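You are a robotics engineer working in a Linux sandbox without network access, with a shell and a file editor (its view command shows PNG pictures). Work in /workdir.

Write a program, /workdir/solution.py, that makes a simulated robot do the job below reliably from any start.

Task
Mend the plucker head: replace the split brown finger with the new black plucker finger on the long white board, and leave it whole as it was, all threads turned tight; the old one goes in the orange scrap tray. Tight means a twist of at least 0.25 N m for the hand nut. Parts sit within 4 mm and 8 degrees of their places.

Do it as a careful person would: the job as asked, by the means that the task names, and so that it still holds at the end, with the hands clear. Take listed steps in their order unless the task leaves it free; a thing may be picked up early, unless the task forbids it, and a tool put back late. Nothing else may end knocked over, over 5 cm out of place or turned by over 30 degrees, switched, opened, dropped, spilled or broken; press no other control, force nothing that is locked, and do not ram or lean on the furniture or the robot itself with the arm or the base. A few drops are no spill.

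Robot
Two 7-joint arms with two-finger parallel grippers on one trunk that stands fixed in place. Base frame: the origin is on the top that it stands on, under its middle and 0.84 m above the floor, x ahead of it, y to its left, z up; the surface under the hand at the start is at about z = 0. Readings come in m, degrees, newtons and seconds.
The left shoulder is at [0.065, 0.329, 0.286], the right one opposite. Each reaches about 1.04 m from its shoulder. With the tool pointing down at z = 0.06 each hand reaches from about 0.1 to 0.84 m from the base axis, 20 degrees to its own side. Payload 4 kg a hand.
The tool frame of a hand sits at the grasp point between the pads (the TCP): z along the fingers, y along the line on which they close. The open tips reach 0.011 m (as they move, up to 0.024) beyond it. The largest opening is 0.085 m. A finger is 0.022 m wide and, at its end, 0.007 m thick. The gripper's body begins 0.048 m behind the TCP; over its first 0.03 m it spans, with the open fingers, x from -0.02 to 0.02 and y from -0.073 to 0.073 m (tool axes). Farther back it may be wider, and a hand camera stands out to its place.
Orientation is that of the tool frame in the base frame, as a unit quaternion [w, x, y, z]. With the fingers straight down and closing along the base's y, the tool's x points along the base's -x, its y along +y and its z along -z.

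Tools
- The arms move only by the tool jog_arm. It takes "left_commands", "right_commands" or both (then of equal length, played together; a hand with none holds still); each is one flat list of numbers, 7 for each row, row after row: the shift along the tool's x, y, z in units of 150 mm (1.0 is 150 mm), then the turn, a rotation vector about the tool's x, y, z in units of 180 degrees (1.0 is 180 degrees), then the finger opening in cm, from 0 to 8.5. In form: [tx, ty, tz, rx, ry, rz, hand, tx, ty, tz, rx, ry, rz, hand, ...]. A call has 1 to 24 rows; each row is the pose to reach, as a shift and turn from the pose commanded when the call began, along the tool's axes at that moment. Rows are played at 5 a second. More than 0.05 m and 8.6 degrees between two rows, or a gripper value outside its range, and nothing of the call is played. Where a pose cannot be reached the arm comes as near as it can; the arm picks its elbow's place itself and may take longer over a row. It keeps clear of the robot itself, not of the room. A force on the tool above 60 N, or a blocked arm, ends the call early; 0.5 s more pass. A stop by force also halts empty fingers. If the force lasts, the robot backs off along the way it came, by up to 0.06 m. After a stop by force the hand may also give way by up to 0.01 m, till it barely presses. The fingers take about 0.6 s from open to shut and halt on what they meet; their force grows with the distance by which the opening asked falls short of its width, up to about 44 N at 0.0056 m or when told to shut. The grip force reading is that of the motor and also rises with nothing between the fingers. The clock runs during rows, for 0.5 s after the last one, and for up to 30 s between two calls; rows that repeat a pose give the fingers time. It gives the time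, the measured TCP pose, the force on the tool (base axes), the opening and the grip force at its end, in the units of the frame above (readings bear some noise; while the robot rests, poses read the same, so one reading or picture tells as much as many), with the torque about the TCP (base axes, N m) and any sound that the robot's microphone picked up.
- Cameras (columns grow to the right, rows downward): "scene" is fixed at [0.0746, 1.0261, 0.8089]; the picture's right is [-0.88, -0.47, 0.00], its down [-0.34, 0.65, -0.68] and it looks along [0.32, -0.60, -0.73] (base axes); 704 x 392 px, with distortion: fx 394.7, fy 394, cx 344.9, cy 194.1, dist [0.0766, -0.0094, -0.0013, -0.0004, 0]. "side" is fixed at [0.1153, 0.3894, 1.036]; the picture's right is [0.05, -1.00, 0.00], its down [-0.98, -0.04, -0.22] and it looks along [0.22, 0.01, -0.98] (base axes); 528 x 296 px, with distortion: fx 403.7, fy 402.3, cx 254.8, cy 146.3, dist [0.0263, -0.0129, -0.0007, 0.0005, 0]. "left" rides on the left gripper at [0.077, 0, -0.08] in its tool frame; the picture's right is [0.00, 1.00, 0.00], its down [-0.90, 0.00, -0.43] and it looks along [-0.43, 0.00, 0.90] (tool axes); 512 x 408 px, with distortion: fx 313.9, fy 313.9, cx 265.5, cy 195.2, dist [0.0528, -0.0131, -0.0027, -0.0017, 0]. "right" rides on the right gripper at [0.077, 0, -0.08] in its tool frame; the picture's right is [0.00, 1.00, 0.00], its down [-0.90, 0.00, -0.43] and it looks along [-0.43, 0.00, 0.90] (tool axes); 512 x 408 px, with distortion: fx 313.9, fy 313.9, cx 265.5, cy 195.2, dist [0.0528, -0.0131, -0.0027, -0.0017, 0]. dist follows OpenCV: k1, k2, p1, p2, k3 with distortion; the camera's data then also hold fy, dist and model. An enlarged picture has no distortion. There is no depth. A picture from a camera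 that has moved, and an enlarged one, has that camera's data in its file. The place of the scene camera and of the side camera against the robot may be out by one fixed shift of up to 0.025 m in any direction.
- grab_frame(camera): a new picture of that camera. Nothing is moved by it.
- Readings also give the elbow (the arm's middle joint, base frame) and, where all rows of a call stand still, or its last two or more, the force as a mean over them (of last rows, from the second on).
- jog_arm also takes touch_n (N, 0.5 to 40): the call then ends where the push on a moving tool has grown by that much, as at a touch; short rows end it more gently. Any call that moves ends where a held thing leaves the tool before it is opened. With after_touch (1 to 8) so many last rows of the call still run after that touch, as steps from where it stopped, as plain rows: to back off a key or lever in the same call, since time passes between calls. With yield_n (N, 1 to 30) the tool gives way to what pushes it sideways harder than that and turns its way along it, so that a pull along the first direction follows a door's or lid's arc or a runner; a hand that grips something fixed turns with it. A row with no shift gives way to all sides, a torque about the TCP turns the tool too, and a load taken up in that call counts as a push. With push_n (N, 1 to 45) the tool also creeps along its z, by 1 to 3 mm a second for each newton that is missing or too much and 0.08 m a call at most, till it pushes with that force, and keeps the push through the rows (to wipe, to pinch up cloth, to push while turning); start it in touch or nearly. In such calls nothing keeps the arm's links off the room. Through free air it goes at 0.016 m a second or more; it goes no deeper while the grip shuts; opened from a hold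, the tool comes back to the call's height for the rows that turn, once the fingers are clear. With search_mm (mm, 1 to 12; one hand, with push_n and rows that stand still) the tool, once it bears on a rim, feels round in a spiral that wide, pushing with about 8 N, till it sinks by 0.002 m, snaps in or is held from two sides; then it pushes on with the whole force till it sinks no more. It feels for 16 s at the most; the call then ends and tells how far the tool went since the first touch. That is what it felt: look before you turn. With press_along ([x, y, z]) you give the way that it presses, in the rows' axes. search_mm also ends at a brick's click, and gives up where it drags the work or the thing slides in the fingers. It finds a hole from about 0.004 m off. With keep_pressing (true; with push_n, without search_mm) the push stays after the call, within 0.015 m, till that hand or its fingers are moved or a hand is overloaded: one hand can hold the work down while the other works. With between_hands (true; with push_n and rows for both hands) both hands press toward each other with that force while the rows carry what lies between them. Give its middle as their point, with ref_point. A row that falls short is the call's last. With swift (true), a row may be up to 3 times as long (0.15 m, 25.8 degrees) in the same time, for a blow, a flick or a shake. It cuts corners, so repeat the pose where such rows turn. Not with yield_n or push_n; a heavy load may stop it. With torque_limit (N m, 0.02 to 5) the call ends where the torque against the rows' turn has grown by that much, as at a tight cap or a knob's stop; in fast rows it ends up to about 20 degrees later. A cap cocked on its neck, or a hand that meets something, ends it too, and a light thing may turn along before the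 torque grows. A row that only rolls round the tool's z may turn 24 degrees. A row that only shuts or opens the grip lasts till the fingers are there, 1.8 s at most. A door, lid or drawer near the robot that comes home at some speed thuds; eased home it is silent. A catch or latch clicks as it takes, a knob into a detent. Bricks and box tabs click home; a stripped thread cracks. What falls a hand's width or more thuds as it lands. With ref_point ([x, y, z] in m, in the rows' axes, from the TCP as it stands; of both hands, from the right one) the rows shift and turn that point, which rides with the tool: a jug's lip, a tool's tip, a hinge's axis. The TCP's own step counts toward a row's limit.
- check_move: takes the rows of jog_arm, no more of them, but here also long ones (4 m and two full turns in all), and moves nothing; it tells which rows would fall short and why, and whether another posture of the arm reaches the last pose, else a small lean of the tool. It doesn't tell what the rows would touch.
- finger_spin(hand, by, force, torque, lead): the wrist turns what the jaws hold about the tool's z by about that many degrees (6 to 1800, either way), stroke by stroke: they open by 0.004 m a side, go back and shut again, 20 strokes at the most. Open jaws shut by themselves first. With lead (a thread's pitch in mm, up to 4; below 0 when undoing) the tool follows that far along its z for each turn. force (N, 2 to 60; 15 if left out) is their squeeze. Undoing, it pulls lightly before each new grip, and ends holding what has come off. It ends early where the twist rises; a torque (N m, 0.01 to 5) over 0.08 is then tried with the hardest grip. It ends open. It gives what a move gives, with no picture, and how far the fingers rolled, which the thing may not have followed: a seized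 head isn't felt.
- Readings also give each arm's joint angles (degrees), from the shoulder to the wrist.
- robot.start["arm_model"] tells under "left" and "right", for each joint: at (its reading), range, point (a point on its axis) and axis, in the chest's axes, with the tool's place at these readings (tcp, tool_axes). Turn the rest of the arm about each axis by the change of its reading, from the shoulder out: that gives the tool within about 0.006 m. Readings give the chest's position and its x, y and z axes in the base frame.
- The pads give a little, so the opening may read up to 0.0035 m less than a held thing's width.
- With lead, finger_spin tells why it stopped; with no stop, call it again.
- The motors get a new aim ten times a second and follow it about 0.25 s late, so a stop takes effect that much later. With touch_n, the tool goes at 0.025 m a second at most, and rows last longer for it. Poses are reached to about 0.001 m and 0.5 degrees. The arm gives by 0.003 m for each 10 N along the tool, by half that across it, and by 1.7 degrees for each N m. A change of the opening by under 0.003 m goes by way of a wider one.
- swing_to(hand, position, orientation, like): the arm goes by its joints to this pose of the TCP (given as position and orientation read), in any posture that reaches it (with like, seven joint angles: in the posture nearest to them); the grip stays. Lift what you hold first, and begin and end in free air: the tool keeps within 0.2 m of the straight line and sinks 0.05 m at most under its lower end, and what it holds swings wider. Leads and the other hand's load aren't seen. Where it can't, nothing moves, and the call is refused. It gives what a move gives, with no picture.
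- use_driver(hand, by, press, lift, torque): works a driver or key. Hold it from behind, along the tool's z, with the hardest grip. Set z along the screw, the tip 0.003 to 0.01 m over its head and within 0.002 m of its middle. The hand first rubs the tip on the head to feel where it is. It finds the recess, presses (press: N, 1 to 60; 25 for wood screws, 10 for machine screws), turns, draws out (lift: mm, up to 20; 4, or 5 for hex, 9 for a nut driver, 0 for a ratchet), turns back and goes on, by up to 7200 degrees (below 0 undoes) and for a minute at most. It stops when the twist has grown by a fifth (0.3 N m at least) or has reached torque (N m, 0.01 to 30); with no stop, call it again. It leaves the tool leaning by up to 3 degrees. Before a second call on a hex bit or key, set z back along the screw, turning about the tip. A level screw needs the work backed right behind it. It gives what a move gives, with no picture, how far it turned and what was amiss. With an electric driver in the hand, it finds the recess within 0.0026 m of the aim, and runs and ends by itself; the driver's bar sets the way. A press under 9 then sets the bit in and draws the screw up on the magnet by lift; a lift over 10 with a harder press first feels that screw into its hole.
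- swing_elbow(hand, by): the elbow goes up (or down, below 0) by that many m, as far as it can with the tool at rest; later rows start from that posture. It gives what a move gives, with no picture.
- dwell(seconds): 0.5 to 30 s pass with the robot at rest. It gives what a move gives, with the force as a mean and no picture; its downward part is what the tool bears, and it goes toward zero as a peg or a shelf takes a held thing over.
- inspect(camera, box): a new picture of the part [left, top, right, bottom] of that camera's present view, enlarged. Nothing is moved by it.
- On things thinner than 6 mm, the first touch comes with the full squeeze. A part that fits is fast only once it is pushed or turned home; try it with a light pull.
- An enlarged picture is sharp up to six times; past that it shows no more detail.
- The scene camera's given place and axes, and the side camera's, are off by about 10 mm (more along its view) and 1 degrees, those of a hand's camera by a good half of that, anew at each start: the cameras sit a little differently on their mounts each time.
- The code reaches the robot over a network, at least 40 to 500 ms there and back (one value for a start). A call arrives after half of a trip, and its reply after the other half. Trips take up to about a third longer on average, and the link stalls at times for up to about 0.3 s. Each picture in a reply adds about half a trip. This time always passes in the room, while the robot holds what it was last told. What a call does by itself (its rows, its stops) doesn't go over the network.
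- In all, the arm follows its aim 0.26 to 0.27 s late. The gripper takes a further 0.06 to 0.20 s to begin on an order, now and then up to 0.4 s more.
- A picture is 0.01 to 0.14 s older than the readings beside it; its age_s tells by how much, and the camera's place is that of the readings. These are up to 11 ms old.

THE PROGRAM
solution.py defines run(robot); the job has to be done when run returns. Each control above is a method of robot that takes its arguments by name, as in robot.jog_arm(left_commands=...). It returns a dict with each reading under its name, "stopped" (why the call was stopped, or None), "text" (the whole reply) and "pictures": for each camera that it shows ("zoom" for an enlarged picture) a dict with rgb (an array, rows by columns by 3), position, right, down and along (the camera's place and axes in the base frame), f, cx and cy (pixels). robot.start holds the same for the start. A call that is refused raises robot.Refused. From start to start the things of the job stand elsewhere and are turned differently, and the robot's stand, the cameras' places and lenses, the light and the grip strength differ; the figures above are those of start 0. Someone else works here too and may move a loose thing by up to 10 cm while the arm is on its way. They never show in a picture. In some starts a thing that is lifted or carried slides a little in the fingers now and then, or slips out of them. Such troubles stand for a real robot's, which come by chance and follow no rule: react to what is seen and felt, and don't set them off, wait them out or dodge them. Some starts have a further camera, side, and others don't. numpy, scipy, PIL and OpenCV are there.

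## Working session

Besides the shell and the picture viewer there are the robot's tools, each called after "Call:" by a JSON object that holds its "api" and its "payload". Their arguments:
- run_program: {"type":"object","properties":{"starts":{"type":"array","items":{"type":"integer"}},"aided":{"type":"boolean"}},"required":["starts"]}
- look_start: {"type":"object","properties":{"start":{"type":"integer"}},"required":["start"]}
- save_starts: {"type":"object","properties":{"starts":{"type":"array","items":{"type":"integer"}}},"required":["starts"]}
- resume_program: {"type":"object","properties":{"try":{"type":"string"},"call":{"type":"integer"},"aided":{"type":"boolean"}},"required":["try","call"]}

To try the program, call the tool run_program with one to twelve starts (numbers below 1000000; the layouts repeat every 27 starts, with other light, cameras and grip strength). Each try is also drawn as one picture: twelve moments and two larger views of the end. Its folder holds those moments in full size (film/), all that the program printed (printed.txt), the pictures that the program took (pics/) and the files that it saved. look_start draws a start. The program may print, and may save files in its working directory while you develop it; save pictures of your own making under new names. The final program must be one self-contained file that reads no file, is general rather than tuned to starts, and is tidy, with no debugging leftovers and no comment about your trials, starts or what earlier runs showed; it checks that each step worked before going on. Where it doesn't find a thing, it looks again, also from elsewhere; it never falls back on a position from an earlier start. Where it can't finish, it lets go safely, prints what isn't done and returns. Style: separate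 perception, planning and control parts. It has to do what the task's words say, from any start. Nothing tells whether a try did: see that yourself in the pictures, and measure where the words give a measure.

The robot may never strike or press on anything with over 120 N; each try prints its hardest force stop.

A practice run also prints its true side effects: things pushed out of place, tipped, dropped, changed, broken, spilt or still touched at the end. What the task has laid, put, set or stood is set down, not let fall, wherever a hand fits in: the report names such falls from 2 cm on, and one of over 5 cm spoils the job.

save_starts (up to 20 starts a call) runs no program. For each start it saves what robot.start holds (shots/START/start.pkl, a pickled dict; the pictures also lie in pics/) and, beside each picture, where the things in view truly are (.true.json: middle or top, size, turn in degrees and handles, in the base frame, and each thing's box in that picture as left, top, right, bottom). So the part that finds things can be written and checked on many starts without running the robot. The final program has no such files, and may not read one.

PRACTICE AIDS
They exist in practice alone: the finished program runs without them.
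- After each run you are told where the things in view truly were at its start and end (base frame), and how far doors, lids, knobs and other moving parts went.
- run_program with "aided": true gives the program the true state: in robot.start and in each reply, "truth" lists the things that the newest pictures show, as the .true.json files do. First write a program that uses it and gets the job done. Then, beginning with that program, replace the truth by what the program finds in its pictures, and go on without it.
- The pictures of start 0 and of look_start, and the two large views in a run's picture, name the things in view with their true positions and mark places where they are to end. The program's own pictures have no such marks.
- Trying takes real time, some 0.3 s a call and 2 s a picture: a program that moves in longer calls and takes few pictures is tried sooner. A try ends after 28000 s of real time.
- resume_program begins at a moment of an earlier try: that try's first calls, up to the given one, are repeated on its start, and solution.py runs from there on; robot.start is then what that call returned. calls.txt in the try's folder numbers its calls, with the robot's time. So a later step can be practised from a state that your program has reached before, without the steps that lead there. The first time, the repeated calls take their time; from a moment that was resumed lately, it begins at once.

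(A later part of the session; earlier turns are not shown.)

```bash
cd /workdir; cat src/a_base.py src/b_view.py
```

```text
"""Mend the plucker head: swap its split brown finger for the new black one.

The left arm does the work and sees with its hand camera. The program looks over the bench,
picks the next step from what it sees, does it and looks again, so that a part that slipped
or was moved is simply found anew. Sections: geometry, perception, planning, control, job.
Lengths are in metres and angles in degrees unless a name says otherwise.
"""
from dataclasses import dataclass, field
from itertools import islice, product, takewhile

import cv2
import numpy as np
from scipy.ndimage import binary_fill_holes, map_coordinates
from scipy.optimize import least_squares
from scipy.spatial import cKDTree
from scipy.spatial.transform import Rotation


class Setback(Exception):
    """A step went wrong in a way that looking again may put right."""


class Refusal(Setback):
    """The robot would not carry out a call, and nothing has moved."""


# ======================================================================================
# Geometry: poses, the shapes of the parts and of the hand, and what is known of the bench
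# ======================================================================================

UP = np.array([0.0, 0.0, 1.0])
FINGERS_DOWN = np.diag([1.0, -1.0, -1.0])


def rotation(vector):
    """Matrix of a rotation vector."""
    return cv2.Rodrigues(np.radians(np.asarray(vector, float)))[0]


def rotation_vector(matrix):
    return Rotation.from_matrix(matrix).as_rotvec(degrees=True)


def attitude(tilt, towards):
    """Rotation that tips the z axis towards a bearing and keeps the y axis level."""
    return rotation(towards * UP) @ rotation([0, tilt, 0])


def heading(angle):
    """Level unit vector at this bearing."""
    return np.array([np.cos(np.radians(angle)), np.sin(np.radians(angle)), 0.0])


def bearing(vector):
    return np.degrees(np.arctan2(vector[1], vector[0]))


def wrap(angle, period=360.0):
    return (angle + period / 2) % period - period / 2


def level_distance(a, b):
    return np.hypot(a[0] - b[0], a[1] - b[1])


@dataclass
class Pose:
    """A place and a rotation. A part's own z is its axis, pointing to its top."""
    p: np.ndarray = field(default_factory=lambda: np.zeros(3))
    R: np.ndarray = field(default_factory=lambda: np.eye(3))

    def __matmul__(self, other):
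        return Pose(self.apply(other.p), self.R @ other.R)

    def apply(self, points):
        return np.asarray(points) @ self.R.T + self.p

    def inverse(self):
        return Pose(-self.R.T @ self.p, self.R.T)

    def nudged(self, change):
        """Shifted by change[:3] and turned about its own place by change[3:]."""
        return Pose(self.p + change[:3], rotation(change[3:]) @ self.R)

    def spun(self, angle):
        """Turned about its own axis."""
        return Pose(self.p, self.R @ rotation(angle * UP))

    @property
    def axis(self):
        return self.R[:, 2]

    @property
    def tilt(self):
        return np.degrees(np.arccos(np.clip(self.R[2, 2], -1, 1)))

    @property
    def spin(self):
        return bearing(self.R[:, 0])


def pose_from(place, axes):
    """The pose given by a place and its three axes, which may be rounded."""
    return Pose(np.array(place), Rotation.from_matrix(np.transpose(axes)).as_matrix())


def tool_rotation(yaw, lean):
    """The tool pointing down with its camera towards yaw, its tips leaning that same way."""
    return attitude(-lean, yaw) @ FINGERS_DOWN


def stance_of(tool, near):
    """A tool pose as six numbers that blend well: place, lean as a level rotation vector, yaw.

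    The yaw is counted through full turns, as the wrist does, and taken nearest to `near`.
    """
    lean = (180 - tool.tilt) * heading(bearing(tool.axis) - 90)
    yaw = bearing(rotation(-lean) @ tool.R[:, 0])
    return np.r_[tool.p, lean[:2], near + wrap(yaw - near)]


def pose_of(stance):
    return Pose(stance[:3], rotation([*stance[3:5], 0]) @ rotation(stance[5] * UP) @ FINGERS_DOWN)


def raised(stance, height):
    return stance + [0, 0, height, 0, 0, 0]


def alike(stance, other, distance, angle):
    return np.abs((stance - other) / np.repeat([distance, angle], 3)).max() < 1


def blend(start, goal, step, turn=7.0):
    """Stances on the straight way to the goal, no more than a step and a turn apart."""
    change = goal - start
    count = int(np.ceil(max(np.linalg.norm(change[:3]) / step, np.linalg.norm(change[3:]) / turn, 1)))
    return np.linspace(start, goal, count + 1)[1:]


def circle(radius, z, centre=(0, 0), count=24):
    angle = np.linspace(0, 2 * np.pi, count, endpoint=False)
    return np.c_[centre[0] + radius * np.cos(angle), centre[1] + radius * np.sin(angle), np.full(count, z)]


@dataclass(eq=False)
class Shape:
    """Something turned: convex sections (z0, r0, z1, r1) along its axis, perhaps with holes."""
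    name: str
    colour: str
    sections: list
    holes: list = ()
    copies: list = ((0, 0),)

    def __post_init__(self):
        self.pieces = [np.vstack([circle(r, z, centre, 64 if r > 0.05 else 24) for z, r in ((z0, r0), (z1, r1))])
                       for centre in self.copies for z0, r0, z1, r1 in self.sections]
        self.points = np.vstack([*self.pieces, *self.holes])
        self.radius = np.linalg.norm(self.points[:, :2], axis=1).max()

    def lowest(self, pose):
        return pose.apply(self.points)[:, 2].min()

    def resting(self, place, turn):
        """The pose with this rotation that just touches the level surface at the place."""
        return Pose(place - UP * self.lowest(Pose(R=turn)), turn)


@dataclass(eq=False)
class Part(Shape):
    """A shape that the hand moves."""
    width: float = 0.0      # between the pads
    pinches: tuple = ()     # where on its axis the pads may aim, best first
    backs: tuple = ()       # how far the TCP may stay behind that point, best first
    slant: int = 0          # the most that the tool may slant against its axis
    seat: float = 0.0       # height of its middle above the hub's underside when fitted
    entry: float = 0.0      # how far it slides down into that seat
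    lying: int = 0          # its tilt when it lies on its side
    attitudes: list = ()    # ways that it may come to rest

    def grips(self, slant=180):
        """Poses of the part in the tool frame, the most natural first."""
        most = min(slant, self.slant)
        for pinch, angle, back in product(self.pinches, sorted(range(-most, most + 1, 5), key=abs), self.backs):
            turn = tool_rotation(0, angle)
            if pinch >= 0 or abs(angle) >= 75:    # its foot can only be taken from the side
                yield Pose(pinch * UP - back * turn[:, 2], turn).inverse()


SOCKETS = [0.068 * heading(45 * k)[:2] for k in range(8)]
THREAD_PITCH, THREAD_LENGTH = 0.0015, 0.009
TRAY_LENGTH, TRAY_FLOOR, TRAY_RIM = 0.17, 0.004, 0.034
BOARD_THICKNESS = 0.014

FINGER = dict(sections=[(-0.035, 0.0082, -0.021, 0.0082), (-0.021, 0.0127, -0.015, 0.0127),
                        (-0.015, 0.0095, 0.035, 0.0055)],
              width=0.017, pinches=(0.006, 0.018, 0.028, -0.034, 0.035), backs=(0.014, 0.018, 0.022, 0.025),
              slant=135, seat=0.050, entry=0.014, lying=98,
              attitudes=[np.eye(3)] + [attitude(98, way) for way in range(0, 360, 30)]
              + [attitude(tilt, way) for tilt in (55, 135) for way in range(0, 360, 60)])
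NEW = Part("new finger", "black", **FINGER)
OLD = Part("split finger", "brown", **FINGER)
BOSS = Shape("the nut's underside", "brass", [(-0.0145, 0.0095, -0.0075, 0.0095)])
KNOB = Shape("the nut without its boss", "red", [(-0.0075, 0.0205, 0.0075, 0.0205)])
NUT = Part("hand nut", "red", BOSS.sections + KNOB.sections,
           width=0.041, pinches=(0.0,), backs=(0.010, 0.014, 0.018, 0.022),
           slant=135, seat=0.0895, entry=0.018, lying=90,
           attitudes=[np.eye(3), FINGERS_DOWN] + [attitude(90, way) for way in range(0, 360, 30)]
           + [attitude(40, way) for way in range(0, 360, 60)])
PLATE = Part("finger plate", "blue", [(-0.020, 0.092, -0.016, 0.092), (-0.016, 0.017, 0.020, 0.017)],
             holes=[circle(0.0105, -0.018, socket) for socket in SOCKETS],
             width=0.034, pinches=(0.002,), backs=(0.015,), slant=30, seat=0.055, entry=0.058,
             attitudes=[np.eye(3)] + [attitude(tilt, way) for tilt in (25, 50) for way in range(0, 360, 30)])
DISC = Shape("plate without its holes", PLATE.colour, PLATE.sections)

# The hub's origin is the middle of its underside; its x axis points to the socket to be mended.
HUB = Shape("hub", "steel", [(0.0, 0.095, 0.029, 0.095), (0.029, 0.007, 0.093, 0.007)])
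BARE_FINGER = [(0.029, 0.013, 0.035, 0.013), (0.035, 0.0095, 0.085, 0.006)]
COVERED_FINGER = [(0.039, 0.0095, 0.085, 0.006)]


def fingers_in(sockets, covered):
    """What shows of the fingers in these sockets, with or without the plate over them."""
    return Shape("fingers", "finger", COVERED_FINGER if covered else BARE_FINGER, copies=[SOCKETS[k] for k in sockets])


def tip_reach(width):
    """How far the jaws reach beyond the TCP at this opening."""
    return np.interp(width, [0.016, 0.03, 0.04, 0.06, 0.085], [0.024, 0.0233, 0.0223, 0.0187, 0.011])


def jaw_pieces(width):
    """Convex pieces of both jaws in the tool frame, each as the corners of two rectangles."""
    half, tip = width / 2, tip_reach(width)
    lofts = [((tip, 0.011, half, half + 0.0075), (tip - 0.038, 0.011, half, half + 0.0075)),
             ((tip - 0.010, 0.009, half, half + 0.013), (tip - 0.046, 0.014, half + 0.002, half + 0.022)),
             ((tip - 0.040, 0.014, half + 0.002, half + 0.024), (-0.062, 0.020, 0.004, min(0.073, half + 0.056)))]
    return [np.array([(sx * x, side * y, z) for z, x, *ys in loft for y in ys for sx in (-1, 1)])
            for loft in lofts for side in (-1, 1)]


CAMERA_BOX = np.array(list(product((0.05, 0.078, 0.106), (-0.022, 0, 0.022), (-0.07, -0.11))))


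def hand_points(width):
    """Points on the outside of the hand in the tool frame: jaws, palm, body, camera and wrist."""
    points = []
    for near, far in (piece.reshape(2, 2, 2, 3) for piece in jaw_pieces(width)):
        corners = np.linspace(near, far, 5)
        points.append(np.linspace(corners[:, :, 0], corners[:, :, 1], 3).reshape(-1, 3))
    points.append(list(product((-0.02, 0, 0.02), np.linspace(-0.03, 0.03, 7), [-0.048])))
    points += [circle(0.042, -0.08), circle(0.048, -0.13), circle(0.06, -0.17, (0.03, 0)), circle(0.05, -0.25)]
    return np.vstack([*points, CAMERA_BOX])


@dataclass
class Tray:
    """As much of the tray as lies open: rows of x, y and the distance from there to the edge."""
    cells: np.ndarray

    @property
    def middle(self):
        return self.cells[self.cells[:, 2] > 0.95 * self.cells[:, 2].max(), :2].mean(0)

    @property
    def edge(self):
        return self.cells[self.cells[:, 2] < 0.003, :2]

    def depth(self, place):
        """How far inside the opening a place is; negative outside it."""
        return (self.cells[:, 2] - np.linalg.norm(self.cells[:, :2] - place[:2], axis=1)).max()

    def takes_in(self, other):
        """Whether the other is only this same opening, or a part of it."""
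        return min(map(self.depth, other.edge)) > -0.008


@dataclass
class Bench:
    """What is known of the things on the bench. A part that is missing from `parts` is not known."""
    hub: Pose = None
    tray: Tray = None
    parts: dict = field(default_factory=dict)
    room: np.ndarray = None     # rows of x, y and the distance from there to anything but bare board
    tight: bool = True

    @property
    def level(self):
        """Height of the board."""
        return self.hub.p[2] if self.hub else BOARD_THICKNESS

    def seat(self, part):
        """The pose of a part when it is fitted."""
        centre = SOCKETS[0] if part in (OLD, NEW) else (0, 0)
        return self.hub @ Pose(np.array([*centre, part.seat]))

    def fitted(self, part, above=0.004):
        """Whether the part sits in its seat, or straight over it by no more than `above`."""
        pose, seat = self.parts.get(part), self.seat(part)
        return (pose is not None and pose.tilt < 8 and level_distance(pose.p, seat.p) < 0.004
                and pose.p[2] - seat.p[2] < above)

    def lies_on(self, part, base):
        """Whether the part is on the hub or the plate, whichever is given."""
        pose, under = self.parts.get(part), self.hub if base is HUB else self.parts.get(base)
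        return (pose is not None and under is not None and level_distance(pose.p, under.p) < base.radius
                and pose.p[2] > base.lowest(under))

    def in_tray(self, part):
        pose = self.parts.get(part)
        return pose is not None and self.tray.depth(pose.p) > 0.003 and pose.p[2] < self.level + 0.045

    @property
    def plate_astray(self):
        """Whether the plate is neither in its seat nor flat on the board beside the hub."""
        pose = self.parts[PLATE]
        overlaps = level_distance(pose.p, self.hub.p) < HUB.radius + PLATE.radius - 0.005
        return not self.fitted(PLATE) and (overlaps or pose.tilt > 6)

    def note_room(self, room):
        """Take in a new measure of the room. Round a loose plate, which hides the board, the old one stands."""
        if not self.fitted(PLATE):
            hidden = np.linalg.norm(room[:, :2] - self.parts[PLATE].p[:2], axis=1) < 2 * PLATE.radius
            room[hidden] = self.room[hidden]
        self.room = room

    def overhang(self, points):
        """How far low points stand out beyond the board, where there may be things that are not known."""
        low, board = points[points[:, 2] < 0.16, :2], self.room[self.room[:, 2] > 0.01, :2]
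        return np.maximum(board.min(0) - low, low - board.max(0)).max(initial=0) if len(board) else 0

    def things(self, but=()):
        """Shapes and poses of the known things, with the seven sound fingers as one."""
        known = [(part, pose) for part, pose in self.parts.items() if part not in but]
        if self.hub and HUB not in but:
            known += [(HUB, self.hub), (fingers_in(range(1, 8), self.fitted(PLATE)), self.hub)]
        return known


# ======================================================================================
# Perception: colour classes, outlines, and fitting the parts' shapes to them
# ======================================================================================

WEAK_MATCH, FAIR_MATCH, GOOD_MATCH, SURE_MATCH = 0.42, 0.5, 0.62, 0.74
CELL = 0.0025
GRID = np.dstack(np.mgrid[0.1:0.6:CELL, -0.1:1.0:CELL])     # places on the part of the counter in reach


def grown(mask, pixels):
    kernel = cv2.getStructuringElement(cv2.MORPH_ELLIPSE, (2 * pixels + 1,) * 2)
    return cv2.dilate(mask.astype(np.uint8), kernel).astype(bool)


def balanced(rgb):
    """The picture, smoothed and scaled so that its white surfaces come out as 1, 1, 1."""
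    image = cv2.GaussianBlur(rgb.astype(np.float32), (0, 0), 0.8)
    high, low = image.max(2), image.min(2)
< truncated lines 358-442 >
...int32), value, cv2.LINE_8, 3)
        return mask

    def silhouette(self, shape, pose):
        return self.paint(map(pose.apply, shape.pieces), map(pose.apply, shape.holes))

    def gaps(self, shape, pose, pixels):
        """Signed distance in pixels from the shape's silhouette, negative inside it."""
        def gap(points):
            corners = self.outline(pose.apply(points))
            side = np.roll(corners, -1, 0) - corners
            normal = side[:, ::-1] * [1, -1] / (np.linalg.norm(side, axis=1, keepdims=True) + 1e-9)
            return (pixels @ normal.T - (normal * corners).sum(1)).max(1)
        solid = np.min([gap(piece) for piece in shape.pieces], 0)
        return np.max([solid] + [-gap(hole) for hole in shape.holes], 0)


class Sight:
    """What a view shows of one colour, leaving out the jaws and the small things that are known."""

    def __init__(self, view, colour, things=()):
        self.view, self.open = view, view.open.copy()
        for shape, pose in things:
            if shape not in (HUB, PLATE):
                self.open &= ~grown(view.silhouette(shape, pose), 3)
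        if colour == NUT.colour:
            self.open &= ~grown(view.classes[BOSS.colour], 2)
        self.mask = cv2.medianBlur(view.classes[colour].astype(np.uint8), 3)
        self.edges = self._edges()

    def _edges(self):
        """Border pixels of the colour, each moved to where the picture changes most."""
        border = np.array(np.nonzero((self.mask > cv2.erode(self.mask, np.ones((3, 3), np.uint8))) & self.open))
        slope = np.array(np.gradient(cv2.GaussianBlur(self.mask.astype(np.float32), (0, 0), 1.5)))
        slope = slope[:, border[0], border[1]]
        normal = -slope / (np.linalg.norm(slope, axis=0) + 1e-9)
        steps = np.arange(-2.5, 3.6, 0.5)
        line = border[:, :, None] + normal[:, :, None] * steps
        profile = np.stack([map_coordinates(self.view.image[..., c], line, order=1, mode="nearest")
                            for c in range(3)], -1)
        change = np.linalg.norm(profile[:, 2:] - profile[:, :-2], axis=-1) ** 4 + 1e-12
        return (border + normal * (change @ steps[1:-1] / change.sum(1)))[::-1].T

    def edges_near(self, shape, pose, gate, most=160):
        pixels = self.edges[np.abs(self.view.gaps(shape, pose, self.edges)) < gate]
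        return pixels[np.linspace(0, len(pixels) - 1, min(most, len(pixels))).astype(int)]

    def blobs(self):
        """Middle and area of each patch of the colour."""
        solid = cv2.morphologyEx(self.mask & self.open, cv2.MORPH_OPEN, np.ones((5, 5), np.uint8))
        contours = cv2.findContours(solid, cv2.RETR_EXTERNAL, cv2.CHAIN_APPROX_SIMPLE)[0]
        moments = [cv2.moments(cv2.convexHull(contour)) for contour in contours]
        return [(np.array([m["m10"], m["m01"]]) / m["m00"], m["m00"]) for m in moments]

    def tally(self, shape, pose):
        """Counts of pixels inside the silhouette and on a rim round it: all, and those of the colour."""
        inside = self.view.silhouette(shape, pose)
        x, y, width, height = cv2.boundingRect(inside)
        window = np.s_[max(y - 6, 0):y + height + 6, max(x - 6, 0):x + width + 6]
        inside, visible, colour = inside[window] > 0, self.open[window], self.mask[window] > 0
        rim = grown(inside, 5) & ~grown(inside, 1)
        return np.array([np.count_nonzero(area & visible & kind) for area in (inside, rim) for kind in (True, colour)])


def match(shape, pose, sights):
    """How well the shape explains the pictures: 1 if it is all of its colour and its rim is not."""
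    inside, hits, rim, spills = sum(sight.tally(shape, pose) for sight in sights)
    return hits / (inside + 20) - spills / (rim + 1)


def misfit(seen, gate):
    """Residuals of (view, shape, pose, pixels) that grow only slowly for stray edges."""
    gaps = np.concatenate([view.gaps(shape, pose, pixels) for view, shape, pose, pixels in seen]) / (gate / 4)
    return 0.75 * np.sign(gaps) * np.sqrt(np.log1p(gaps ** 2))


def fit_pose(shape, guess, sights, spread, axes=np.eye(3)):
    """The pose near the guess whose silhouettes lie on the colour's edges in all the pictures.

    spread says how far the guess may be off in each shift and turn along the axes.
    """
    def pose(x):
        return guess.nudged(((x * spread).reshape(2, 3) @ axes.T).ravel())

    x = np.zeros(6)
    widest = max(spread[:3]) * max(sight.view.scale(guess.p) for sight in sights)
    for gate in np.geomspace(max(1.3 * widest, 8), 3, 3):
        edges = [(sight.view, sight.edges_near(shape, pose(x), gate)) for sight in sights]
        x = least_squares(lambda x: np.r_[x, misfit([(view, shape, pose(x), pixels) for view, pixels in edges], gate)],
                          x, max_nfev=12, ftol=1e-3).x
    return pose(x)


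def find_whole_head(views, level):
    """Roughly where the head stands on the board: a plate with a nut over it, both at their heights."""
    blues, reds = ([Sight(view, part.colour) for view in views] for part in (PLATE, NUT))
    places = [np.r_[sight.view.on_plane(middle, level + PLATE.seat - 0.016)[:2], level]
              for sight in blues for middle, _ in sight.blobs()]
    scores = [match(DISC, Pose(place + PLATE.seat * UP), blues) + match(NUT, Pose(place + NUT.seat * UP), reds)
              for place in places]
    return places[np.argmax(scores)] if max(scores, default=0) > 0.6 else None


def calibrate(camera, views, head):
    """Fit the camera's mount to views of the whole head from several sides; returns the head's exact place."""
    shapes = [DISC, KNOB]
    sights = [(k, Sight(view, shape.colour)) for view in views for k, shape in enumerate(shapes)]
    spread, mount = np.r_[[0.006] * 3, [0.6] * 3, [0.02, 0.02, 0.02, 0, 0, 0] * 2], camera.mount

    def poses(x):
        change = (x * spread).reshape(3, 6)
        camera.mount = mount.nudged(change[0])
        for view in views:
            view.eye = view.tool @ camera.mount
        return [Pose(head + part.seat * UP).nudged(change[k]) for k, part in ((1, PLATE), (2, NUT))]

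    def residuals(x):
        now = poses(x)
        return np.r_[x, misfit([(view, shapes[k], now[k], pixels) for view, k, pixels in edges], gate)]

    x = np.zeros(len(spread))
    for gate in (30, 12, 5, 3):
        edges = [(sight.view, k, sight.edges_near(shapes[k], poses(x)[k], gate)) for k, sight in sights]
        x = least_squares(residuals, x, max_nfev=12, ftol=1e-3).x
    plate = poses(x)[0]
    for view in views:
        view.aim()
    return plate.p - PLATE.seat * UP


def nut_way_up(pose, views):
    """The nut's pose with its axis through its top, as told by the brass boss on its underside."""
    def evidence(pose):
        total = 0
        for view in views:
            shows = view.open & (view.silhouette(BOSS, pose) > 0)
            if pose.axis @ (view.eye.p - pose.apply(-0.0075 * UP)) > 0:
                shows &= view.silhouette(KNOB, pose) == 0
            total += 2.5 * np.count_nonzero(shows & view.classes[BOSS.colour]) - np.count_nonzero(shows)
        return total

    return max(pose, Pose(pose.p, pose.R @ FINGERS_DOWN), key=evidence)


def fit_part(part, guess, sights, spread):
    """A part's pose near the guess. The plate's spin and the nut's way up do not show in their outlines."""
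    pose = fit_pose({PLATE: DISC, NUT: KNOB}.get(part, part), guess, sights, spread)
    if part is PLATE:
        pose = max((pose.spun(angle) for angle in range(-21, 24, 3)), key=lambda pose: match(PLATE, pose, sights))
        return fit_pose(PLATE, pose, sights, [0.001, 0.001, 0.001, 0, 0, 1])
    return nut_way_up(pose, [sight.view for sight in sights]) if part is NUT else pose


def settled(part, pose):
    """The pose in the nearest attitude in which the part rests on a level surface."""
    if part is PLATE:
        return Pose(pose.p, attitude(0, pose.spin))
    tilt = min((0, part.lying, 180) if part is NUT else (0, part.lying), key=lambda tilt: abs(tilt - pose.tilt))
    return Pose(pose.p, attitude(tilt, bearing(pose.axis)))


def supports(part, place, bench):
    """Heights at which the underside of a part at this place can be."""
    heights = [bench.level - BOARD_THICKNESS, bench.level]
    bases = [pose for shape, pose in bench.things(but=[part]) if shape in (HUB, PLATE)]
    if (any(level_distance(place, pose.p) < HUB.radius + 0.025 for pose in bases)
            or bench.tray.depth(place) > -0.02):
        heights += list(bench.level + np.arange(0.015, 0.1, 0.015))
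    return heights


def guesses_from_blob(part, sights, sight, middle, bench):
    """The likeliest few resting poses of a part that shows as a patch with this middle."""
    best = []
    for turn in part.attitudes:
        rise = -part.lowest(Pose(R=turn))
        poses = [Pose(sight.view.on_plane(middle, height + rise), turn) for height in supports(
            part, sight.view.on_plane(middle, bench.level + 0.04), bench)]
        best.append(max(((match(part, pose, sights), pose) for pose in poses), key=lambda pair: pair[0]))
    return [pose for score, pose in sorted(best, key=lambda pair: -pair[0])[:3] if score > 0.25]


def find_part(part, views, bench, expected=None, least=GOOD_MATCH):
    """Poses where the views show the part, best first. The expected pose is tried first."""
    sights = [Sight(view, part.colour, bench.things(but=[part])) for view in views]

    def rated(pose):
        heights = supports(part, pose.p, bench)
        rests = heights[0] - 0.008 < part.lowest(pose) < heights[-1] + 0.012
        return match(part, pose, sights) * rests

    def fitted(guess):
        """Score and pose; a part is taken to lean on something only if that fits clearly better."""
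        level = fit_part(part, settled(part, guess), sights, [0.01, 0.01, 0.01, 0, 0, 10])
        leaning = fit_part(part, guess, sights, [0.01, 0.01, 0.01, 15, 15, 15])
        return max((rated(level), level), (rated(leaning) - 0.07, leaning), key=lambda pair: pair[0])

    found = [fitted(expected)] if expected else []
    if found and found[0][0] > SURE_MATCH:
        return [found[0][1]]
    for sight in sights:
        for middle, area in sight.blobs():
            place = sight.view.on_plane(middle, bench.level + 0.03)
            size = area / (np.pi * (part.radius * sight.view.scale(place)) ** 2)
            known = any(score > SURE_MATCH and level_distance(place, pose.p) < 0.02 for score, pose in found)
            if 0.3 < size < 5 and on_bench(place) and not known:
                found += [fitted(guess) for guess in guesses_from_blob(part, sights, sight, middle, bench)]
    poses = []
    for score, pose in sorted(found, key=lambda pair: -pair[0]):
        if score > least and all(level_distance(pose.p, other.p) > 0.03 for other in poses):
            poses.append(pose)
    return poses


def on_bench(place):
    """Whether a place is on the part of the counter that the left hand can work on."""
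    return 0.12 < place[0] < 0.62 and -0.06 < place[1] < 0.96


def find_hub(views, bench, guess, covered):
    """The hub's pose from its ring of fingers, spun like the guess as nearly as the ring allows."""
    loose = [(part, pose) for part, pose in bench.parts.items() if not bench.fitted(part) or part is NUT]
    sights = [Sight(view, "finger", loose) for view in views]
    ring, sound = fingers_in(range(8), covered), fingers_in(range(1, 8), covered)
    spread = [0.005, 0.005, 0, 0, 0, 4]
    hub = fit_pose(ring, guess, sights, spread)
    if match(sound, hub, sights) < GOOD_MATCH:
        places = sorted((sights[0].view.on_plane(middle, guess.p[2] + 0.05) for middle, _ in sights[0].blobs()),
                        key=lambda place: abs(level_distance(place, guess.p) - 0.068))[:4]
        hubs = [Pose(place - 0.068 * heading(way) - 0.05 * UP, attitude(0, guess.spin + wrap(way - guess.spin, 45)))
                for place in places for way in range(0, 360, 6)]
        hub = fit_pose(ring, max([hub] + hubs, key=lambda pose: match(ring, pose, sights)), sights, spread)
    return hub if match(ring, hub, sights) > 0.5 else None


def odd_sockets(views, hub, covered):
    """The sockets that are empty or hold a brown finger, the plainest case first."""
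    def shares(colour):
        sights = [Sight(view, colour) for view in views]
        tallies = [sum(sight.tally(fingers_in([k], covered), hub) for sight in sights) for k in range(8)]
        return np.array([(hits + 20 * (colour == "finger")) / (inside + 20) for inside, hits, _, _ in tallies])

    black = shares("finger") - shares("brown")
    return [k for k in np.argsort(black) if black[k] < 0.5 * np.median(black)]


def patches_of(cells):
    """The connected patches of a map, the largest first."""
    count, labels = cv2.connectedComponents(cells)
    sizes = np.bincount(labels.ravel())
    return (labels == k for k in sorted(range(1, count), key=lambda k: -sizes[k]))


def depths(patch):
    """Rows of x, y and the distance from there to the outside of the patch, as a map."""
    return np.dstack([GRID, CELL * cv2.distanceTransform(patch.astype(np.uint8), cv2.DIST_L2, 5)])


def find_tray(views, level):
    """Where the views show orange at the height of the tray's rim, and none of them shows white."""
    orange, white = (np.max([view.from_above(view.classes[colour], level + TRAY_RIM) for view in views], 0)
                     for colour in ("orange", "bare"))
    cells = binary_fill_holes(orange & ~white).astype(np.uint8)
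    for patch in islice(patches_of(cv2.morphologyEx(cells, cv2.MORPH_OPEN, np.ones((5, 5), np.uint8))), 4):
        tray = Tray(depths(patch)[patch])
        length = max(cv2.minAreaRect(tray.edge.astype(np.float32))[1])
        if tray.depth(tray.middle) > 0.014 and 0.06 < length < TRAY_LENGTH + 0.04:
            return tray
    return None


def measure_room(views, level):
    """Rows of x, y and the distance from there to the nearest place that no view shows as bare board."""
    bare = np.max([view.from_above(~grown(~(view.classes["bare"] & view.open), 5), level) for view in views], 0)
    large = takewhile(lambda patch: patch.sum() * CELL ** 2 > 0.02, patches_of(bare))
    return depths(sum(large, np.zeros_like(bare)))[::4, ::4].reshape(-1, 3)


def check_grip(part, grip, view, bench):
    """The part's pose in the tool frame as the view shows it, or None if it does not show it well.

    Between the pads a part can only slide, along its axis or downwards.
    """
    sights = [Sight(view, part.colour, bench.things(but=[part]))]
    held = view.tool @ grip
    slides = [Pose(held.p - way * slide, held.R) for way in (held.axis, UP) for slide in np.arange(-12, 36, 2) / 1000]
    best = max(slides, key=lambda pose: match(part, pose, sights) - 2 * np.linalg.norm(pose.p - held.p))
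    pose = fit_pose(KNOB if part is NUT else part, best, sights, [0.0003, 0.0002, 0.001, 0, 0, 0], view.tool.R)
    return view.tool.inverse() @ pose if match(part, pose, sights) > GOOD_MATCH else None
```

```bash
cd /workdir; sed -n 15,110p src/b_view.py
```

```text
def balanced(rgb):
    """The picture, smoothed and scaled so that its white surfaces come out as 1, 1, 1."""
    image = cv2.GaussianBlur(rgb.astype(np.float32), (0, 0), 0.8)
    high, low = image.max(2), image.min(2)
    pale = (low > 0.7 * high) & (high > 0.5 * np.percentile(high, 90))
    unclipped = pale & (high < 245)
    cast = np.median(image[unclipped], 0) if unclipped.sum() > 500 else np.ones(3)
    white = max(np.percentile(high[pale], 70), 160.0) if pale.sum() > 500 else 200.0
    return image * (cast.mean() / cast / white).astype(np.float32)


def colour_classes(image):
    """Masks of the colours in the job."""
    hue, _, value = cv2.split(cv2.cvtColor(image, cv2.COLOR_RGB2HSV))
    chroma = value - image.min(2)
    strength = chroma / (value + 0.05)
    around = cv2.morphologyEx(value, cv2.MORPH_CLOSE, np.ones((61, 61), np.uint8))
    warm = np.abs(hue - 30) < 18
    classes = {"blue": (np.abs(hue - 218) < 22) & (strength > 0.27) & (chroma > 0.075),
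               "red": (np.abs(wrap(hue + 12)) < 24) & (strength > 0.24),
               "brass": (np.abs(hue - 45) < 27) & (strength > 0.2),
               "orange": warm & ((strength > 0.5) | (strength > 0.3) & (value > 0.65))}
    dark = ((value < 0.17) | (value < 0.33) & (value < 0.6 * around)) & ~(classes["blue"] | classes["red"])
    brown = warm & (strength > 0.14) & (value < 0.75) & (strength < np.where(hue < 24, 0.33, 0.55))
    classes["brown"] = brown | dark & ~grown(~grown(brown, 5), 5)    # with the deep shade between its ribs
    classes["black"] = dark & ~(warm & (strength > 0.22))
    classes["finger"] = dark | brown & (strength > 0.22)
    contrast = np.linalg.norm(np.gradient(cv2.GaussianBlur(value, (0, 0), 1.2)), axis=0) / value.clip(0.05)
    classes["bare"] = (value > 0.45) & (value < 1.12) & (strength < 0.15) & (contrast < 0.03)
    return classes


class Camera:
    """The hand camera: its lens, and its mount in the tool frame."""

    def __init__(self, picture, tool):
        self.K = np.array([[picture["f"], 0, picture["cx"]],
                           [0, picture.get("fy", picture["f"]), picture["cy"]], [0, 0, 1]])
        self.size = picture["rgb"].shape[:2]
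        self.maps = cv2.initUndistortRectifyMap(self.K, np.array(picture.get("dist", np.zeros(5))), None,
                                                self.K, self.size[::-1], cv2.CV_32FC1)
        self.valid = ~grown(cv2.remap(np.ones(self.size, np.uint8), *self.maps, cv2.INTER_NEAREST) == 0, 2)
        axes = [picture["right"], picture["down"], picture["along"]]
        self.mount = tool.inverse() @ pose_from(picture["position"], axes)


class View:
    """One picture of the hand camera, free of distortion, with the hand's state at that time."""

    def __init__(self, camera, rgb, tool, width):
        self.camera, self.tool, self.width = camera, tool, width
        self.image = balanced(cv2.remap(np.ascontiguousarray(rgb), *camera.maps, cv2.INTER_LINEAR,
                                        borderMode=cv2.BORDER_REPLICATE))
        self.classes = colour_classes(self.image)
        self.aim()

    def aim(self):
        """Work out from the camera's mount where it looks from, and which pixels the jaws leave open."""
        self.eye = self.tool @ self.camera.mount
        self.open = self.camera.valid & ~grown(self.paint(map(self.tool.apply, jaw_pieces(self.width))), 3)

    def project(self, points):
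        local = (points - self.eye.p) @ self.eye.R
        return local[..., :2] / np.maximum(local[..., 2:], 0.01) * np.diag(self.camera.K)[:2] + self.camera.K[:2, 2]

    def on_plane(self, pixel, height):
        """Where the pixel's ray meets the level plane at this height."""
        ray = self.eye.R @ np.linalg.solve(self.camera.K, [*pixel, 1.0])
        return self.eye.p + ray * (height - self.eye.p[2]) / min(ray[2], -1e-3)

    def from_above(self, mask, height):
        """The open part of a mask as it falls on the GRID at this height."""
        pixels = self.project(np.dstack([GRID, np.full(GRID.shape[:2], height)])).astype(np.float32)
        return cv2.remap((mask & self.open).astype(np.uint8), pixels[..., 0], pixels[..., 1], cv2.INTER_NEAREST)

    def scale(self, place):
        """Pixels to the metre at this place."""
        return self.camera.K[0, 0] / np.linalg.norm(place - self.eye.p)

    def outline(self, points):
        pixels = self.project(points)
        return pixels[cv2.convexHull(pixels.astype(np.float32), returnPoints=False)[:, 0]]

    def paint(self, pieces, holes=()):
        """Mask of the pixels that these convex pieces cover."""
        mask = np.zeros(self.camera.size, np.uint8)
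        for group, value in ((pieces, 1), (holes, 0)):
            for piece in group:
                cv2.fillConvexPoly(mask, np.round(self.outline(piece) * 8).astype(np.int32), value, cv2.LINE_8, 3)
        return mask

    def silhouette(self, shape, pose):
        return self.paint(map(pose.apply, shape.pieces), map(pose.apply, shape.holes))
```

```bash
cd /workdir; cat src/c_plan.py src/d_arm.py
```

```text
# ======================================================================================
# Planning: what to do next, where to hold a part, and ways that the arm can go
# ======================================================================================

JAW_GAP = 0.011             # how much wider than a part the jaws open
WIDE_OPEN = 0.085
READY_JOINTS = np.array([0.0, -12, 0, 130, 0, 40, 0])
SHELF_HEIGHT = 0.44
LID_THICKNESS = 0.009       # allowed for whatever may lie on the tray's rim
SPINS = range(0, 360, 15)
ASIDE, IN_PLACE = "aside", "in its place"


def next_step(bench):
    """The part to move next and where it goes, or None when the job is done."""
    swapped = bench.in_tray(OLD) and bench.fitted(NEW)
    if bench.plate_astray:
        return (NUT if bench.fitted(NUT, above=0.03) else PLATE), ASIDE
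    if swapped and bench.fitted(PLATE):
        return None if bench.fitted(NUT) and bench.tight else (NUT, IN_PLACE)
    if bench.fitted(NUT) and bench.parts[NEW].tilt > 8:
        return NEW, ASIDE    # stand it up while there is still room on the board
    if bench.lies_on(NUT, HUB) or bench.lies_on(NUT, PLATE):
        return NUT, ASIDE
    if swapped or bench.fitted(PLATE):
        return PLATE, (IN_PLACE if swapped else ASIDE)
    return (NEW if bench.in_tray(OLD) else OLD), IN_PLACE


def free_spins(part):
    """Turns about its own axis that make no difference to a part. The plate goes back as it was."""
    return (0,) if part is PLATE else SPINS


def shelf_front(y):
    """Shelves overhang the back of the counter, deeper on the left."""
    return np.interp(y, [0.40, 0.46], [0.430, 0.398])


def shelf_gap(points):
    return np.hypot((shelf_front(points[:, 1]) - points[:, 0]).clip(0), (SHELF_HEIGHT - points[:, 2]).clip(0)).min()


def wrist_limit(y):
    """How far ahead the wrist may come."""
    return shelf_front(y) - 0.053


def rise_needed(points, obstacles, beside, above):
    """How far the points must go up to pass upright cylinders (x, y, radius, top) with these margins."""
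    near = np.linalg.norm(points[:, None, :2] - obstacles[:, :2], axis=-1) < obstacles[:, 2] + beside
    return max((np.where(near, obstacles[:, 3], -1) + above - points[:, 2:]).max(), 0)


def spread_out(places, merits, distance):
    """The best of the places that are more than this distance apart, the best first."""
    chosen = []
    for place in places[np.argsort(-merits)]:
        if all(level_distance(place, other) > distance for other in chosen):
            chosen.append(place)
    return chosen


@dataclass
class Posture:
    stance: np.ndarray
    joints: np.ndarray

    @property
    def cramped(self):
        """Whether the wrist is so straight or so twisted that it may flip over as the tool moves on."""
        return self.joints[5] < 10 or abs(self.joints[4]) > 100


@dataclass
class Way:
    ready: Posture      # the posture to swing into first, or None
    waypoints: list     # through free air
    end: Posture


class Body:
    """Points on the hand and on what it holds, in the tool frame. A held part is given room to slide."""

    def __init__(self, width, part=None, grip=None):
        self.points = np.vstack([hand_points(width)] + ([grip.apply(part.points)] if part else []))
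        self.headroom = 0.035 if part else 0.018


class ArmModel:
    """An arm's kinematics, to foresee how its joints will follow the tool."""

    def __init__(self, start, side):
        model = start["arm_model"][side]
        chest = pose_from(start["chest position"], start["chest axes"])
        self.rest, self.range = np.array(model["at"]), np.array(model["range"])
        self.points, self.axes = chest.apply(model["point"]), np.array(model["axis"]) @ chest.R.T
        self.tool = chest @ pose_from(model["tcp"], model["tool_axes"])
        self.shoulder, self.hand_length = self.points[1], np.linalg.norm(self.tool.p - self.points[5])

    def forward(self, joints):
        """The tool's pose, and a point on and the direction of each joint's axis."""
        link, points, axes = Pose(), [], []
        for point, axis, angle in zip(self.points, self.axes, joints - self.rest):
            points.append(link.apply(point))
            axes.append(link.R @ axis)
            turn = rotation(axis * angle)
            link = link @ Pose(point - turn @ point, turn)
        return link @ self.tool, np.array(points), np.array(axes)

    def wrist(self, tool):
        return tool.p - self.hand_length * tool.axis

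    def outwards(self, place):
        return bearing(place - self.shoulder)

    def stance(self, tool):
        """The tool's stance with the wrist as little wound up as it can be."""
        return stance_of(tool, self.outwards(self.wrist(tool)))

    def ready(self, facing=0.0):
        """The arm unwound, its elbow up and its hand well above the bench."""
        joints = READY_JOINTS - facing * np.eye(7)[0]
        return Posture(self.stance(self.forward(joints)[0]), joints)

    def reaches(self, tool):
        wrist = self.wrist(tool)
        return (tool.tilt > 123 and 0.253 < np.linalg.norm(wrist - self.shoulder) < 0.7
                and wrist[0] <= wrist_limit(wrist[1]))

    def near_shelf(self, tool, elbow):
        wrist = self.wrist(tool)
        return (wrist[0] > wrist_limit(wrist[1]) + 0.006
                or shelf_gap(np.linspace(elbow, wrist, 4)[:2]) < 0.078
                or shelf_gap(np.linspace(wrist, tool.p, 7)[:4]) < 0.047
                or shelf_gap(tool.apply(CAMERA_BOX)) < 0.012)

    def can_swing(self, joints, goal):
        """Whether turning all joints evenly to the goal takes the hand on a flat, high arc, off the shelves."""
        links = [self.forward(between) for between in np.linspace(joints, goal, 15)]
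        arc = np.array([tool.p for tool, _, _ in links])
        chord = np.linspace(arc[0], arc[-1], len(arc))
        return (np.linalg.norm(arc - chord, axis=1).max() < 0.17
                and arc[:, 2].min() > max(chord[:, 2].min() - 0.035, 0.18)
                and not any(self.near_shelf(tool, points[3]) for tool, points, _ in links[1:]))

    def swings(self, joints, goal):
        """Joint angles to swing through to the goal, by way of a posture in between if need be, or None."""
        if self.can_swing(joints, goal):
            return [goal]
        detours = product((0, -20, 20, -40, 40), (0, -10, 10, -20), [0], (0, 8, -12), [0], [0], [0])
        for via in (joints + goal) / 2 + sorted(detours, key=np.linalg.norm):
            if (np.abs(via) < self.range[:, 1]).all() and self.can_swing(joints, via) and self.can_swing(via, goal):
                return [via, goal]
        return None

    def follow(self, posture, waypoints):
        """The posture after going through the waypoints, or None if a joint or the shelf forbids it."""
        stance, joints = posture.stance, posture.joints
        limits = np.maximum(self.range[:, 1] - 3, np.abs(joints) + 4)
        for waypoint in waypoints:
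            for stance in blend(stance, waypoint, 0.015, 5):
                goal, before = pose_of(stance), joints
                for _ in range(2):
                    tool, points, axes = self.forward(joints)
                    slopes = np.hstack([np.cross(axes, tool.p - points), axes])
                    error = np.r_[goal.p - tool.p, cv2.Rodrigues(goal.R @ tool.R.T)[0].ravel()]
                    joints = joints + np.degrees(slopes @ np.linalg.solve(slopes.T @ slopes + 1e-4 * np.eye(6), error))
                strained = (np.abs(joints) > limits).any() or np.abs(joints - before).max() > 20
                if strained or self.near_shelf(goal, points[3]):
                    return None
        return Posture(stance, joints)


class Planner:
    """Chooses holds, places and ways from what is known of the bench."""

    def __init__(self, arm, bench):
        self.arm, self.bench = arm, bench
        self.missed = []    # tool poses at which a grasp has failed

    def obstacles(self, floor, but=()):
        """Upright cylinders (x, y, radius, top) round the floor, the arm's column and the known things."""
        rows = [[0, 0, 10, floor], [*self.arm.shoulder[:2], 0.06, 0.2]]
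        for shape, pose in self.bench.things(but):
            for piece in map(pose.apply, shape.pieces):
                middle = piece.mean(0)[:2]
                rows.append([*middle, np.linalg.norm(piece[:, :2] - middle, axis=1).max(), piece[:, 2].max()])
        if self.bench.tray:
            rows += [[x, y, 0.005, self.bench.level + TRAY_RIM + LID_THICKNESS] for x, y in self.bench.tray.edge[::3]]
        return np.array(rows)

    def clear(self, stances, body, but=()):
        """The stances, each raised till the body is well clear of everything."""
        obstacles = self.obstacles(self.bench.level + 0.006, but)
        return [raised(stance, rise_needed(pose_of(stance).apply(body.points), obstacles, 0.018, body.headroom))
                for stance in stances]

    def routes(self, start, goal, body, but=()):
        """Lists of waypoints through free air to the clear stance over the goal, the lowest first."""
        start, goal = self.clear([start, goal], body, but)
        line = blend(start, goal, 0.015, 6)
        heights = np.array(self.clear(line, body, but))[:, 2]
        if np.allclose(heights, line[:, 2]):
            yield [start, goal]
        for height in max(start[2], *heights) + np.array([0, 0.04, 0.09]):
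            yield [start, raised(start, height - start[2]), raised(goal, height - goal[2]), goal]

    def way(self, posture, stances, body, but=(), down=False):
        """A way to above the first of the stances that the arm can get to, or come down into.

        If this posture is cramped or there is no way from it, the way begins with a swing into a ready one.
        """
        stances = list(islice(stances, 8))
        for swing, goal in product([True] if posture.cramped else [False, True], stances):
            ready = self.arm.ready(self.arm.outwards(self.arm.wrist(pose_of(goal)))) if swing else None
            start = ready or posture
            for waypoints in self.routes(start.stance, goal, body, but):
                end = self.arm.follow(start, waypoints + [goal] * down)
                if end:
                    return Way(ready, waypoints, end)
        return None

    def viewpoints(self, mount, target, distance, turn, leans, aside=0.0):
        """Stances from which the camera sees the target, turned by so much from looking straight outwards."""
        for lean in leans:
            axes = tool_rotation(self.arm.outwards(target) + turn, lean)
            tool = Pose(target - axes @ mount.apply(distance * np.array([aside, -0.1, 1])), axes)
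            wrist = self.arm.wrist(tool)
            tool.p[0] -= np.clip(wrist[0] + 0.004 - wrist_limit(wrist[1]), 0, 0.2 * distance)
            if self.arm.reaches(tool):
                yield self.arm.stance(tool)

    def holds(self, part, pose, grip, spins):
        """Stances in which the hand can hold the part in this pose with this grip, the best first."""
        tools = [pose.spun(spin) @ grip.inverse() for spin in spins]
        tools = [tool for tool in tools if abs(tool.R[2, 1]) < 0.3 and self.arm.reaches(tool)]
        if not tools:
            return []
        floor = min(self.bench.level, max(part.lowest(pose), self.bench.level - BOARD_THICKNESS))
        obstacles, hand = self.obstacles(floor, but=[part]), hand_points(part.width + JAW_GAP)
        choices = []
        for tool in tools:
            stance, points = self.arm.stance(tool), tool.apply(hand)
            tightness = sum(rise_needed(points, obstacles, beside, 0.001) > 0 for beside in (0.002, 0.005, 0.009))
            wound = abs(stance[5] - self.arm.outwards(self.arm.wrist(tool)))
            if tightness < 3 and wound < 165:
                cost = tightness + wound / 90 + 6 * abs(tool.R[2, 1]) + 25 * self.bench.overhang(points)
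                choices.append((cost, stance))
        return [stance for _, stance in sorted(choices, key=lambda pair: pair[0])]

    def placing(self, posture, part, grip, goals):
        """A way to hold the gripped part in the first of the goals that can be reached."""
        stances = (stance for goal in goals for stance in self.holds(part, goal, grip, free_spins(part))[:4])
        return self.way(posture, stances, Body(part.width, part, grip), but=[part], down=True)

    def grasping(self, posture, part, goals, slant):
        """A way to grasp the part so that it can then be brought to one of the goals."""
        pose = self.bench.parts[part]
        for grip in part.grips(slant):
            stances = [stance for stance in self.holds(part, pose, grip, SPINS)
                       if not any(alike(stance, other, 0.008, 16) for other in self.missed)]
            if stances and any(self.holds(part, goal, grip, SPINS) for goal in goals):
                way = self.way(posture, stances, Body(part.width + JAW_GAP), down=True)
                if way and self.placing(way.end, part, pose_of(way.end.stance).inverse() @ pose, goals):
                    return way
        return None

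    def free_places(self, part):
        """Places on the board near the head, with the distance from each to a known thing and to anything at all."""
        rows = self.bench.room[np.linalg.norm(self.bench.room[:, :2] - self.bench.hub.p[:2], axis=1) < 0.3]
        known = self.obstacles(0, but=[part])[1:]
        apart = (np.linalg.norm(rows[:, None, :2] - known[:, :2], axis=-1) - known[:, 2]).min(1)
        return np.c_[rows[:, :2], np.full(len(rows), self.bench.level)], apart, np.minimum(rows[:, 2], apart)

    def spots(self, part):
        """Free places to stand a part on, the best first. The roomiest is kept for the plate."""
        places, apart, room = self.free_places(part)
        reach = np.linalg.norm((places - self.arm.shoulder)[:, :2], axis=1)
        usable = (reach > 0.25) & (places[:, 0] < wrist_limit(places[:, 1]) - 0.01)
        if part is PLATE:
            usable &= (apart > part.radius + 0.006) & (room > 0.7 * part.radius)
        else:
            if self.bench.lies_on(PLATE, HUB):
                kept = places[np.argmax(room * usable)]
                room = np.minimum(room, np.linalg.norm(places - kept, axis=1) - PLATE.radius)
            usable &= room > 0.03
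        merit = room.clip(0, part.radius + 0.04) - 0.1 * np.linalg.norm(places - self.bench.hub.p, axis=1)
        return spread_out(places[usable], merit[usable], 0.04)[:8]

    def places(self, part):
        """Poses in which the part is where the job wants it. The split finger goes in as flat as it can."""
        if part is not OLD:
            return [self.bench.seat(part)]
        floor = np.r_[self.bench.tray.middle, self.bench.level + TRAY_FLOOR]
        tilts = (OLD.lying, 55, 40) if self.bench.tray.depth(floor) > 0.045 else ()
        return [OLD.resting(floor, attitude(tilt, self.arm.outwards(floor) + 180 + way))
                for tilt, way in [*product(tilts, (0, -30, 30, -60, 60, 180, 120, -120)), (0, 0)]]

    def upright_rests(self, part):
        return [part.resting(spot, attitude(0, self.bench.hub.spin)) for spot in self.spots(part)]

    def lying_rests(self, part):
        """Poses on its side on the bare board, the roomiest first."""
        if part is PLATE:
            return []
        places, _, room = self.free_places(part)
        poses = [part.resting(spot, attitude(part.lying, way)) for way in range(0, 360, 30)
                 for spot in spread_out(places[room > 0.022], room[room > 0.022], 0.028)]
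        gaps = room[cKDTree(places).query([pose.apply(part.points) for pose in poses])[1]].min(1) if poses else []
        return [poses[k] for k in np.argsort(gaps)[::-1] if gaps[k] > 0.008]

    def handy_rests(self, part):
        """Those lying rests from which the part can be taken up again and stood upright."""
        grips = [grip for grip in part.grips(55) if grip.tilt < 128]

        def handy(pose):
            if self.bench.overhang(pose.apply([0.09 * UP])):
                return False
            stances = (stance for grip in grips for stance in self.holds(part, pose, grip, (0, 180)))
            return self.way(self.arm.ready(), islice(stances, 2), Body(part.width + JAW_GAP), but=[part], down=True)

        return list(islice(filter(handy, self.lying_rests(part)), 30))


# ======================================================================================
# Control: moving the arm, and the things it does by feel
# ======================================================================================

MOST_ROWS = 24
TIGHTENING_TORQUE = 0.45    # N m; the job asks for at least 0.25


class Arm:
    """One arm, moved in stances of the base frame."""

    def __init__(self, robot, side):
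        self.robot, self.side, self.reading = robot, side, robot.start
        self.model = ArmModel(robot.start, side)
        self.opening = min(self.width, WIDE_OPEN)
        self.load = None    # the part that should be in the jaws

    def _read(self, name):
        return np.array(self.reading[f"{self.side}_{name}"])

    @property
    def width(self):
        return float(self._read("gripper_width"))

    @property
    def tool(self):
        w, x, y, z = self._read("orientation")
        return Pose(self._read("position"), Rotation.from_quat([x, y, z, w]).as_matrix())

    @property
    def joints(self):
        return self._read("joint angles")

    @property
    def stance(self):
        joints, outwards = self.joints, bearing(self.model.wrist(self.tool) - self.model.shoulder)
        return stance_of(self.tool, outwards - joints[6] - joints[4] * np.cos(np.radians(joints[5])))

    @property
    def posture(self):
        return Posture(self.stance, self.joints)

    def picture(self):
        return self.robot.grab_frame(camera=self.side)["pictures"][self.side]["rgb"]

    def _call(self, tool, **arguments):
        """Use one of the robot's tools; returns why it stopped early, if it did."""
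        try:
            self.reading = getattr(self.robot, tool)(**arguments)
        except self.robot.Refused as refusal:
            raise Refusal(f"{tool} was refused: {refusal}") from refusal
        stopped = self.reading["stopped"] or ""
        if self.load and (self.width < 0.5 * self.load.width or "left the tool" in stopped):
            part, self.load = self.load, None
            raise Setback(f"the {part.name} slipped out of the jaws")
        return stopped

    def _play(self, stances, **options):
        here, rows = self.tool.inverse(), []
        for stance in stances:
            row = here @ pose_of(stance)
            rows += [*row.p / 0.15, *rotation_vector(row.R) / 180, 100 * self.opening]
        return self._call("jog_arm", **{f"{self.side}_commands": [float(number) for number in rows]}, **options)

    def move(self, goal, step=0.035, **limits):
        """Go straight to the stance. With a limit on force or torque, returns whether that ended the move."""
        stances = blend(self.stance, goal, step)
        for first in range(0, len(stances), MOST_ROWS):
            stopped = self._play(stances[first:first + MOST_ROWS], **limits)
            if stopped and limits and "blocked" not in stopped:
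                return True
            if stopped:
                raise Setback(stopped)
        return False

    def make_sure_of(self, goal, within):
        if np.linalg.norm(goal[:3] - self.tool.p) > within:
            raise Setback("the arm fell short")

    def settle(self, goal):
        """Take out the small error that a move leaves."""
        for _ in range(3):
            if np.linalg.norm(goal[:3] - self.tool.p) > 0.0008:
                self.move(self.stance + 0.85 * (goal - self.stance))
        self.make_sure_of(goal, 0.003)

    def line_up(self, goal):
        """Settle straight above the stance."""
        self.settle(raised(goal, self.tool.p[2] - goal[2]))

    def feel(self, height, force):
        """Go slowly up or down to the height; returns whether something was met on the way."""
        return self.move(raised(self.stance, height - self.tool.p[2]), step=0.004, touch_n=force)

    def grip(self, opening):
        self.opening = opening
        self._play([self.stance])

    def let_go(self):
        self.load = None
        self.grip(min(self.width + JAW_GAP, WIDE_OPEN))

    def swing(self, joints):
        tool = self.model.forward(joints)[0]
        x, y, z, w = Rotation.from_matrix(tool.R).as_quat().tolist()
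        stopped = self._call("swing_to", hand=self.side, position=tool.p.tolist(), orientation=[w, x, y, z],
                             like=joints.tolist())
        if stopped:
            raise Setback(stopped)

    def _downwards(self):
        return (self.tool.R.T @ -UP).tolist()

    def feel_for_hole(self):
        """Press the held part down and circle with it till it sinks in."""
        self._play([self.stance] * 2, push_n=8, search_mm=4, press_along=self._downwards())

    def held_fast(self):
        """Whether what the jaws hold resists a light pull."""
        return self.move(raised(self.stance, 0.006), step=0.0015, touch_n=7)

    def _spin(self, by, **options):
        """Turn the nut along its thread, stroke by stroke; the jaws are open afterwards unless it came off."""
        self.load = None
        stopped = self._call("finger_spin", hand=self.side, by=by, lead=float(np.sign(by)) * 1000 * THREAD_PITCH,
                             force=25, **options)
        self.opening = 0.0 if "still held" in stopped else self.width
        return stopped

    def unscrew(self, seat_height):
        """Undo the nut between the shut jaws till it comes away. seat_height is the TCP's when it is tight."""
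        for _ in range(7):
            if not self.held_fast():
                return
            loose = self.tool.p[2] > seat_height + 0.003
            self._spin(-1800, **({"torque": 0.3} if loose else {}))
            self.grip(0)
            self.load = NUT
        self.let_go()
        raise Setback("the nut does not come off")

    def start_thread(self):
        """Turn the held nut on the stud's end, pressing lightly, till its thread has caught."""
        for _ in range(3):
            start = self.stance
            for _ in range(2):
                self._play(blend(self.stance, self.stance - [0, 0, 0, 0, 0, 90], 1), push_n=5, torque_limit=0.3)
            if self.held_fast():
                return
            self.feel(start[2] - 0.002, 3)
            self.let_go()
            self.move(start)
            self.grip(0)
            self.load = NUT
        raise Setback("the nut's thread does not catch")

    def tighten(self):
        """Run the nut down till the twist has risen to the tightening torque."""
        for _ in range(7):
            if "rose to the torque" in self._spin(1800, torque=TIGHTENING_TORQUE):
                return
        raise Setback("the nut does not come tight")
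```

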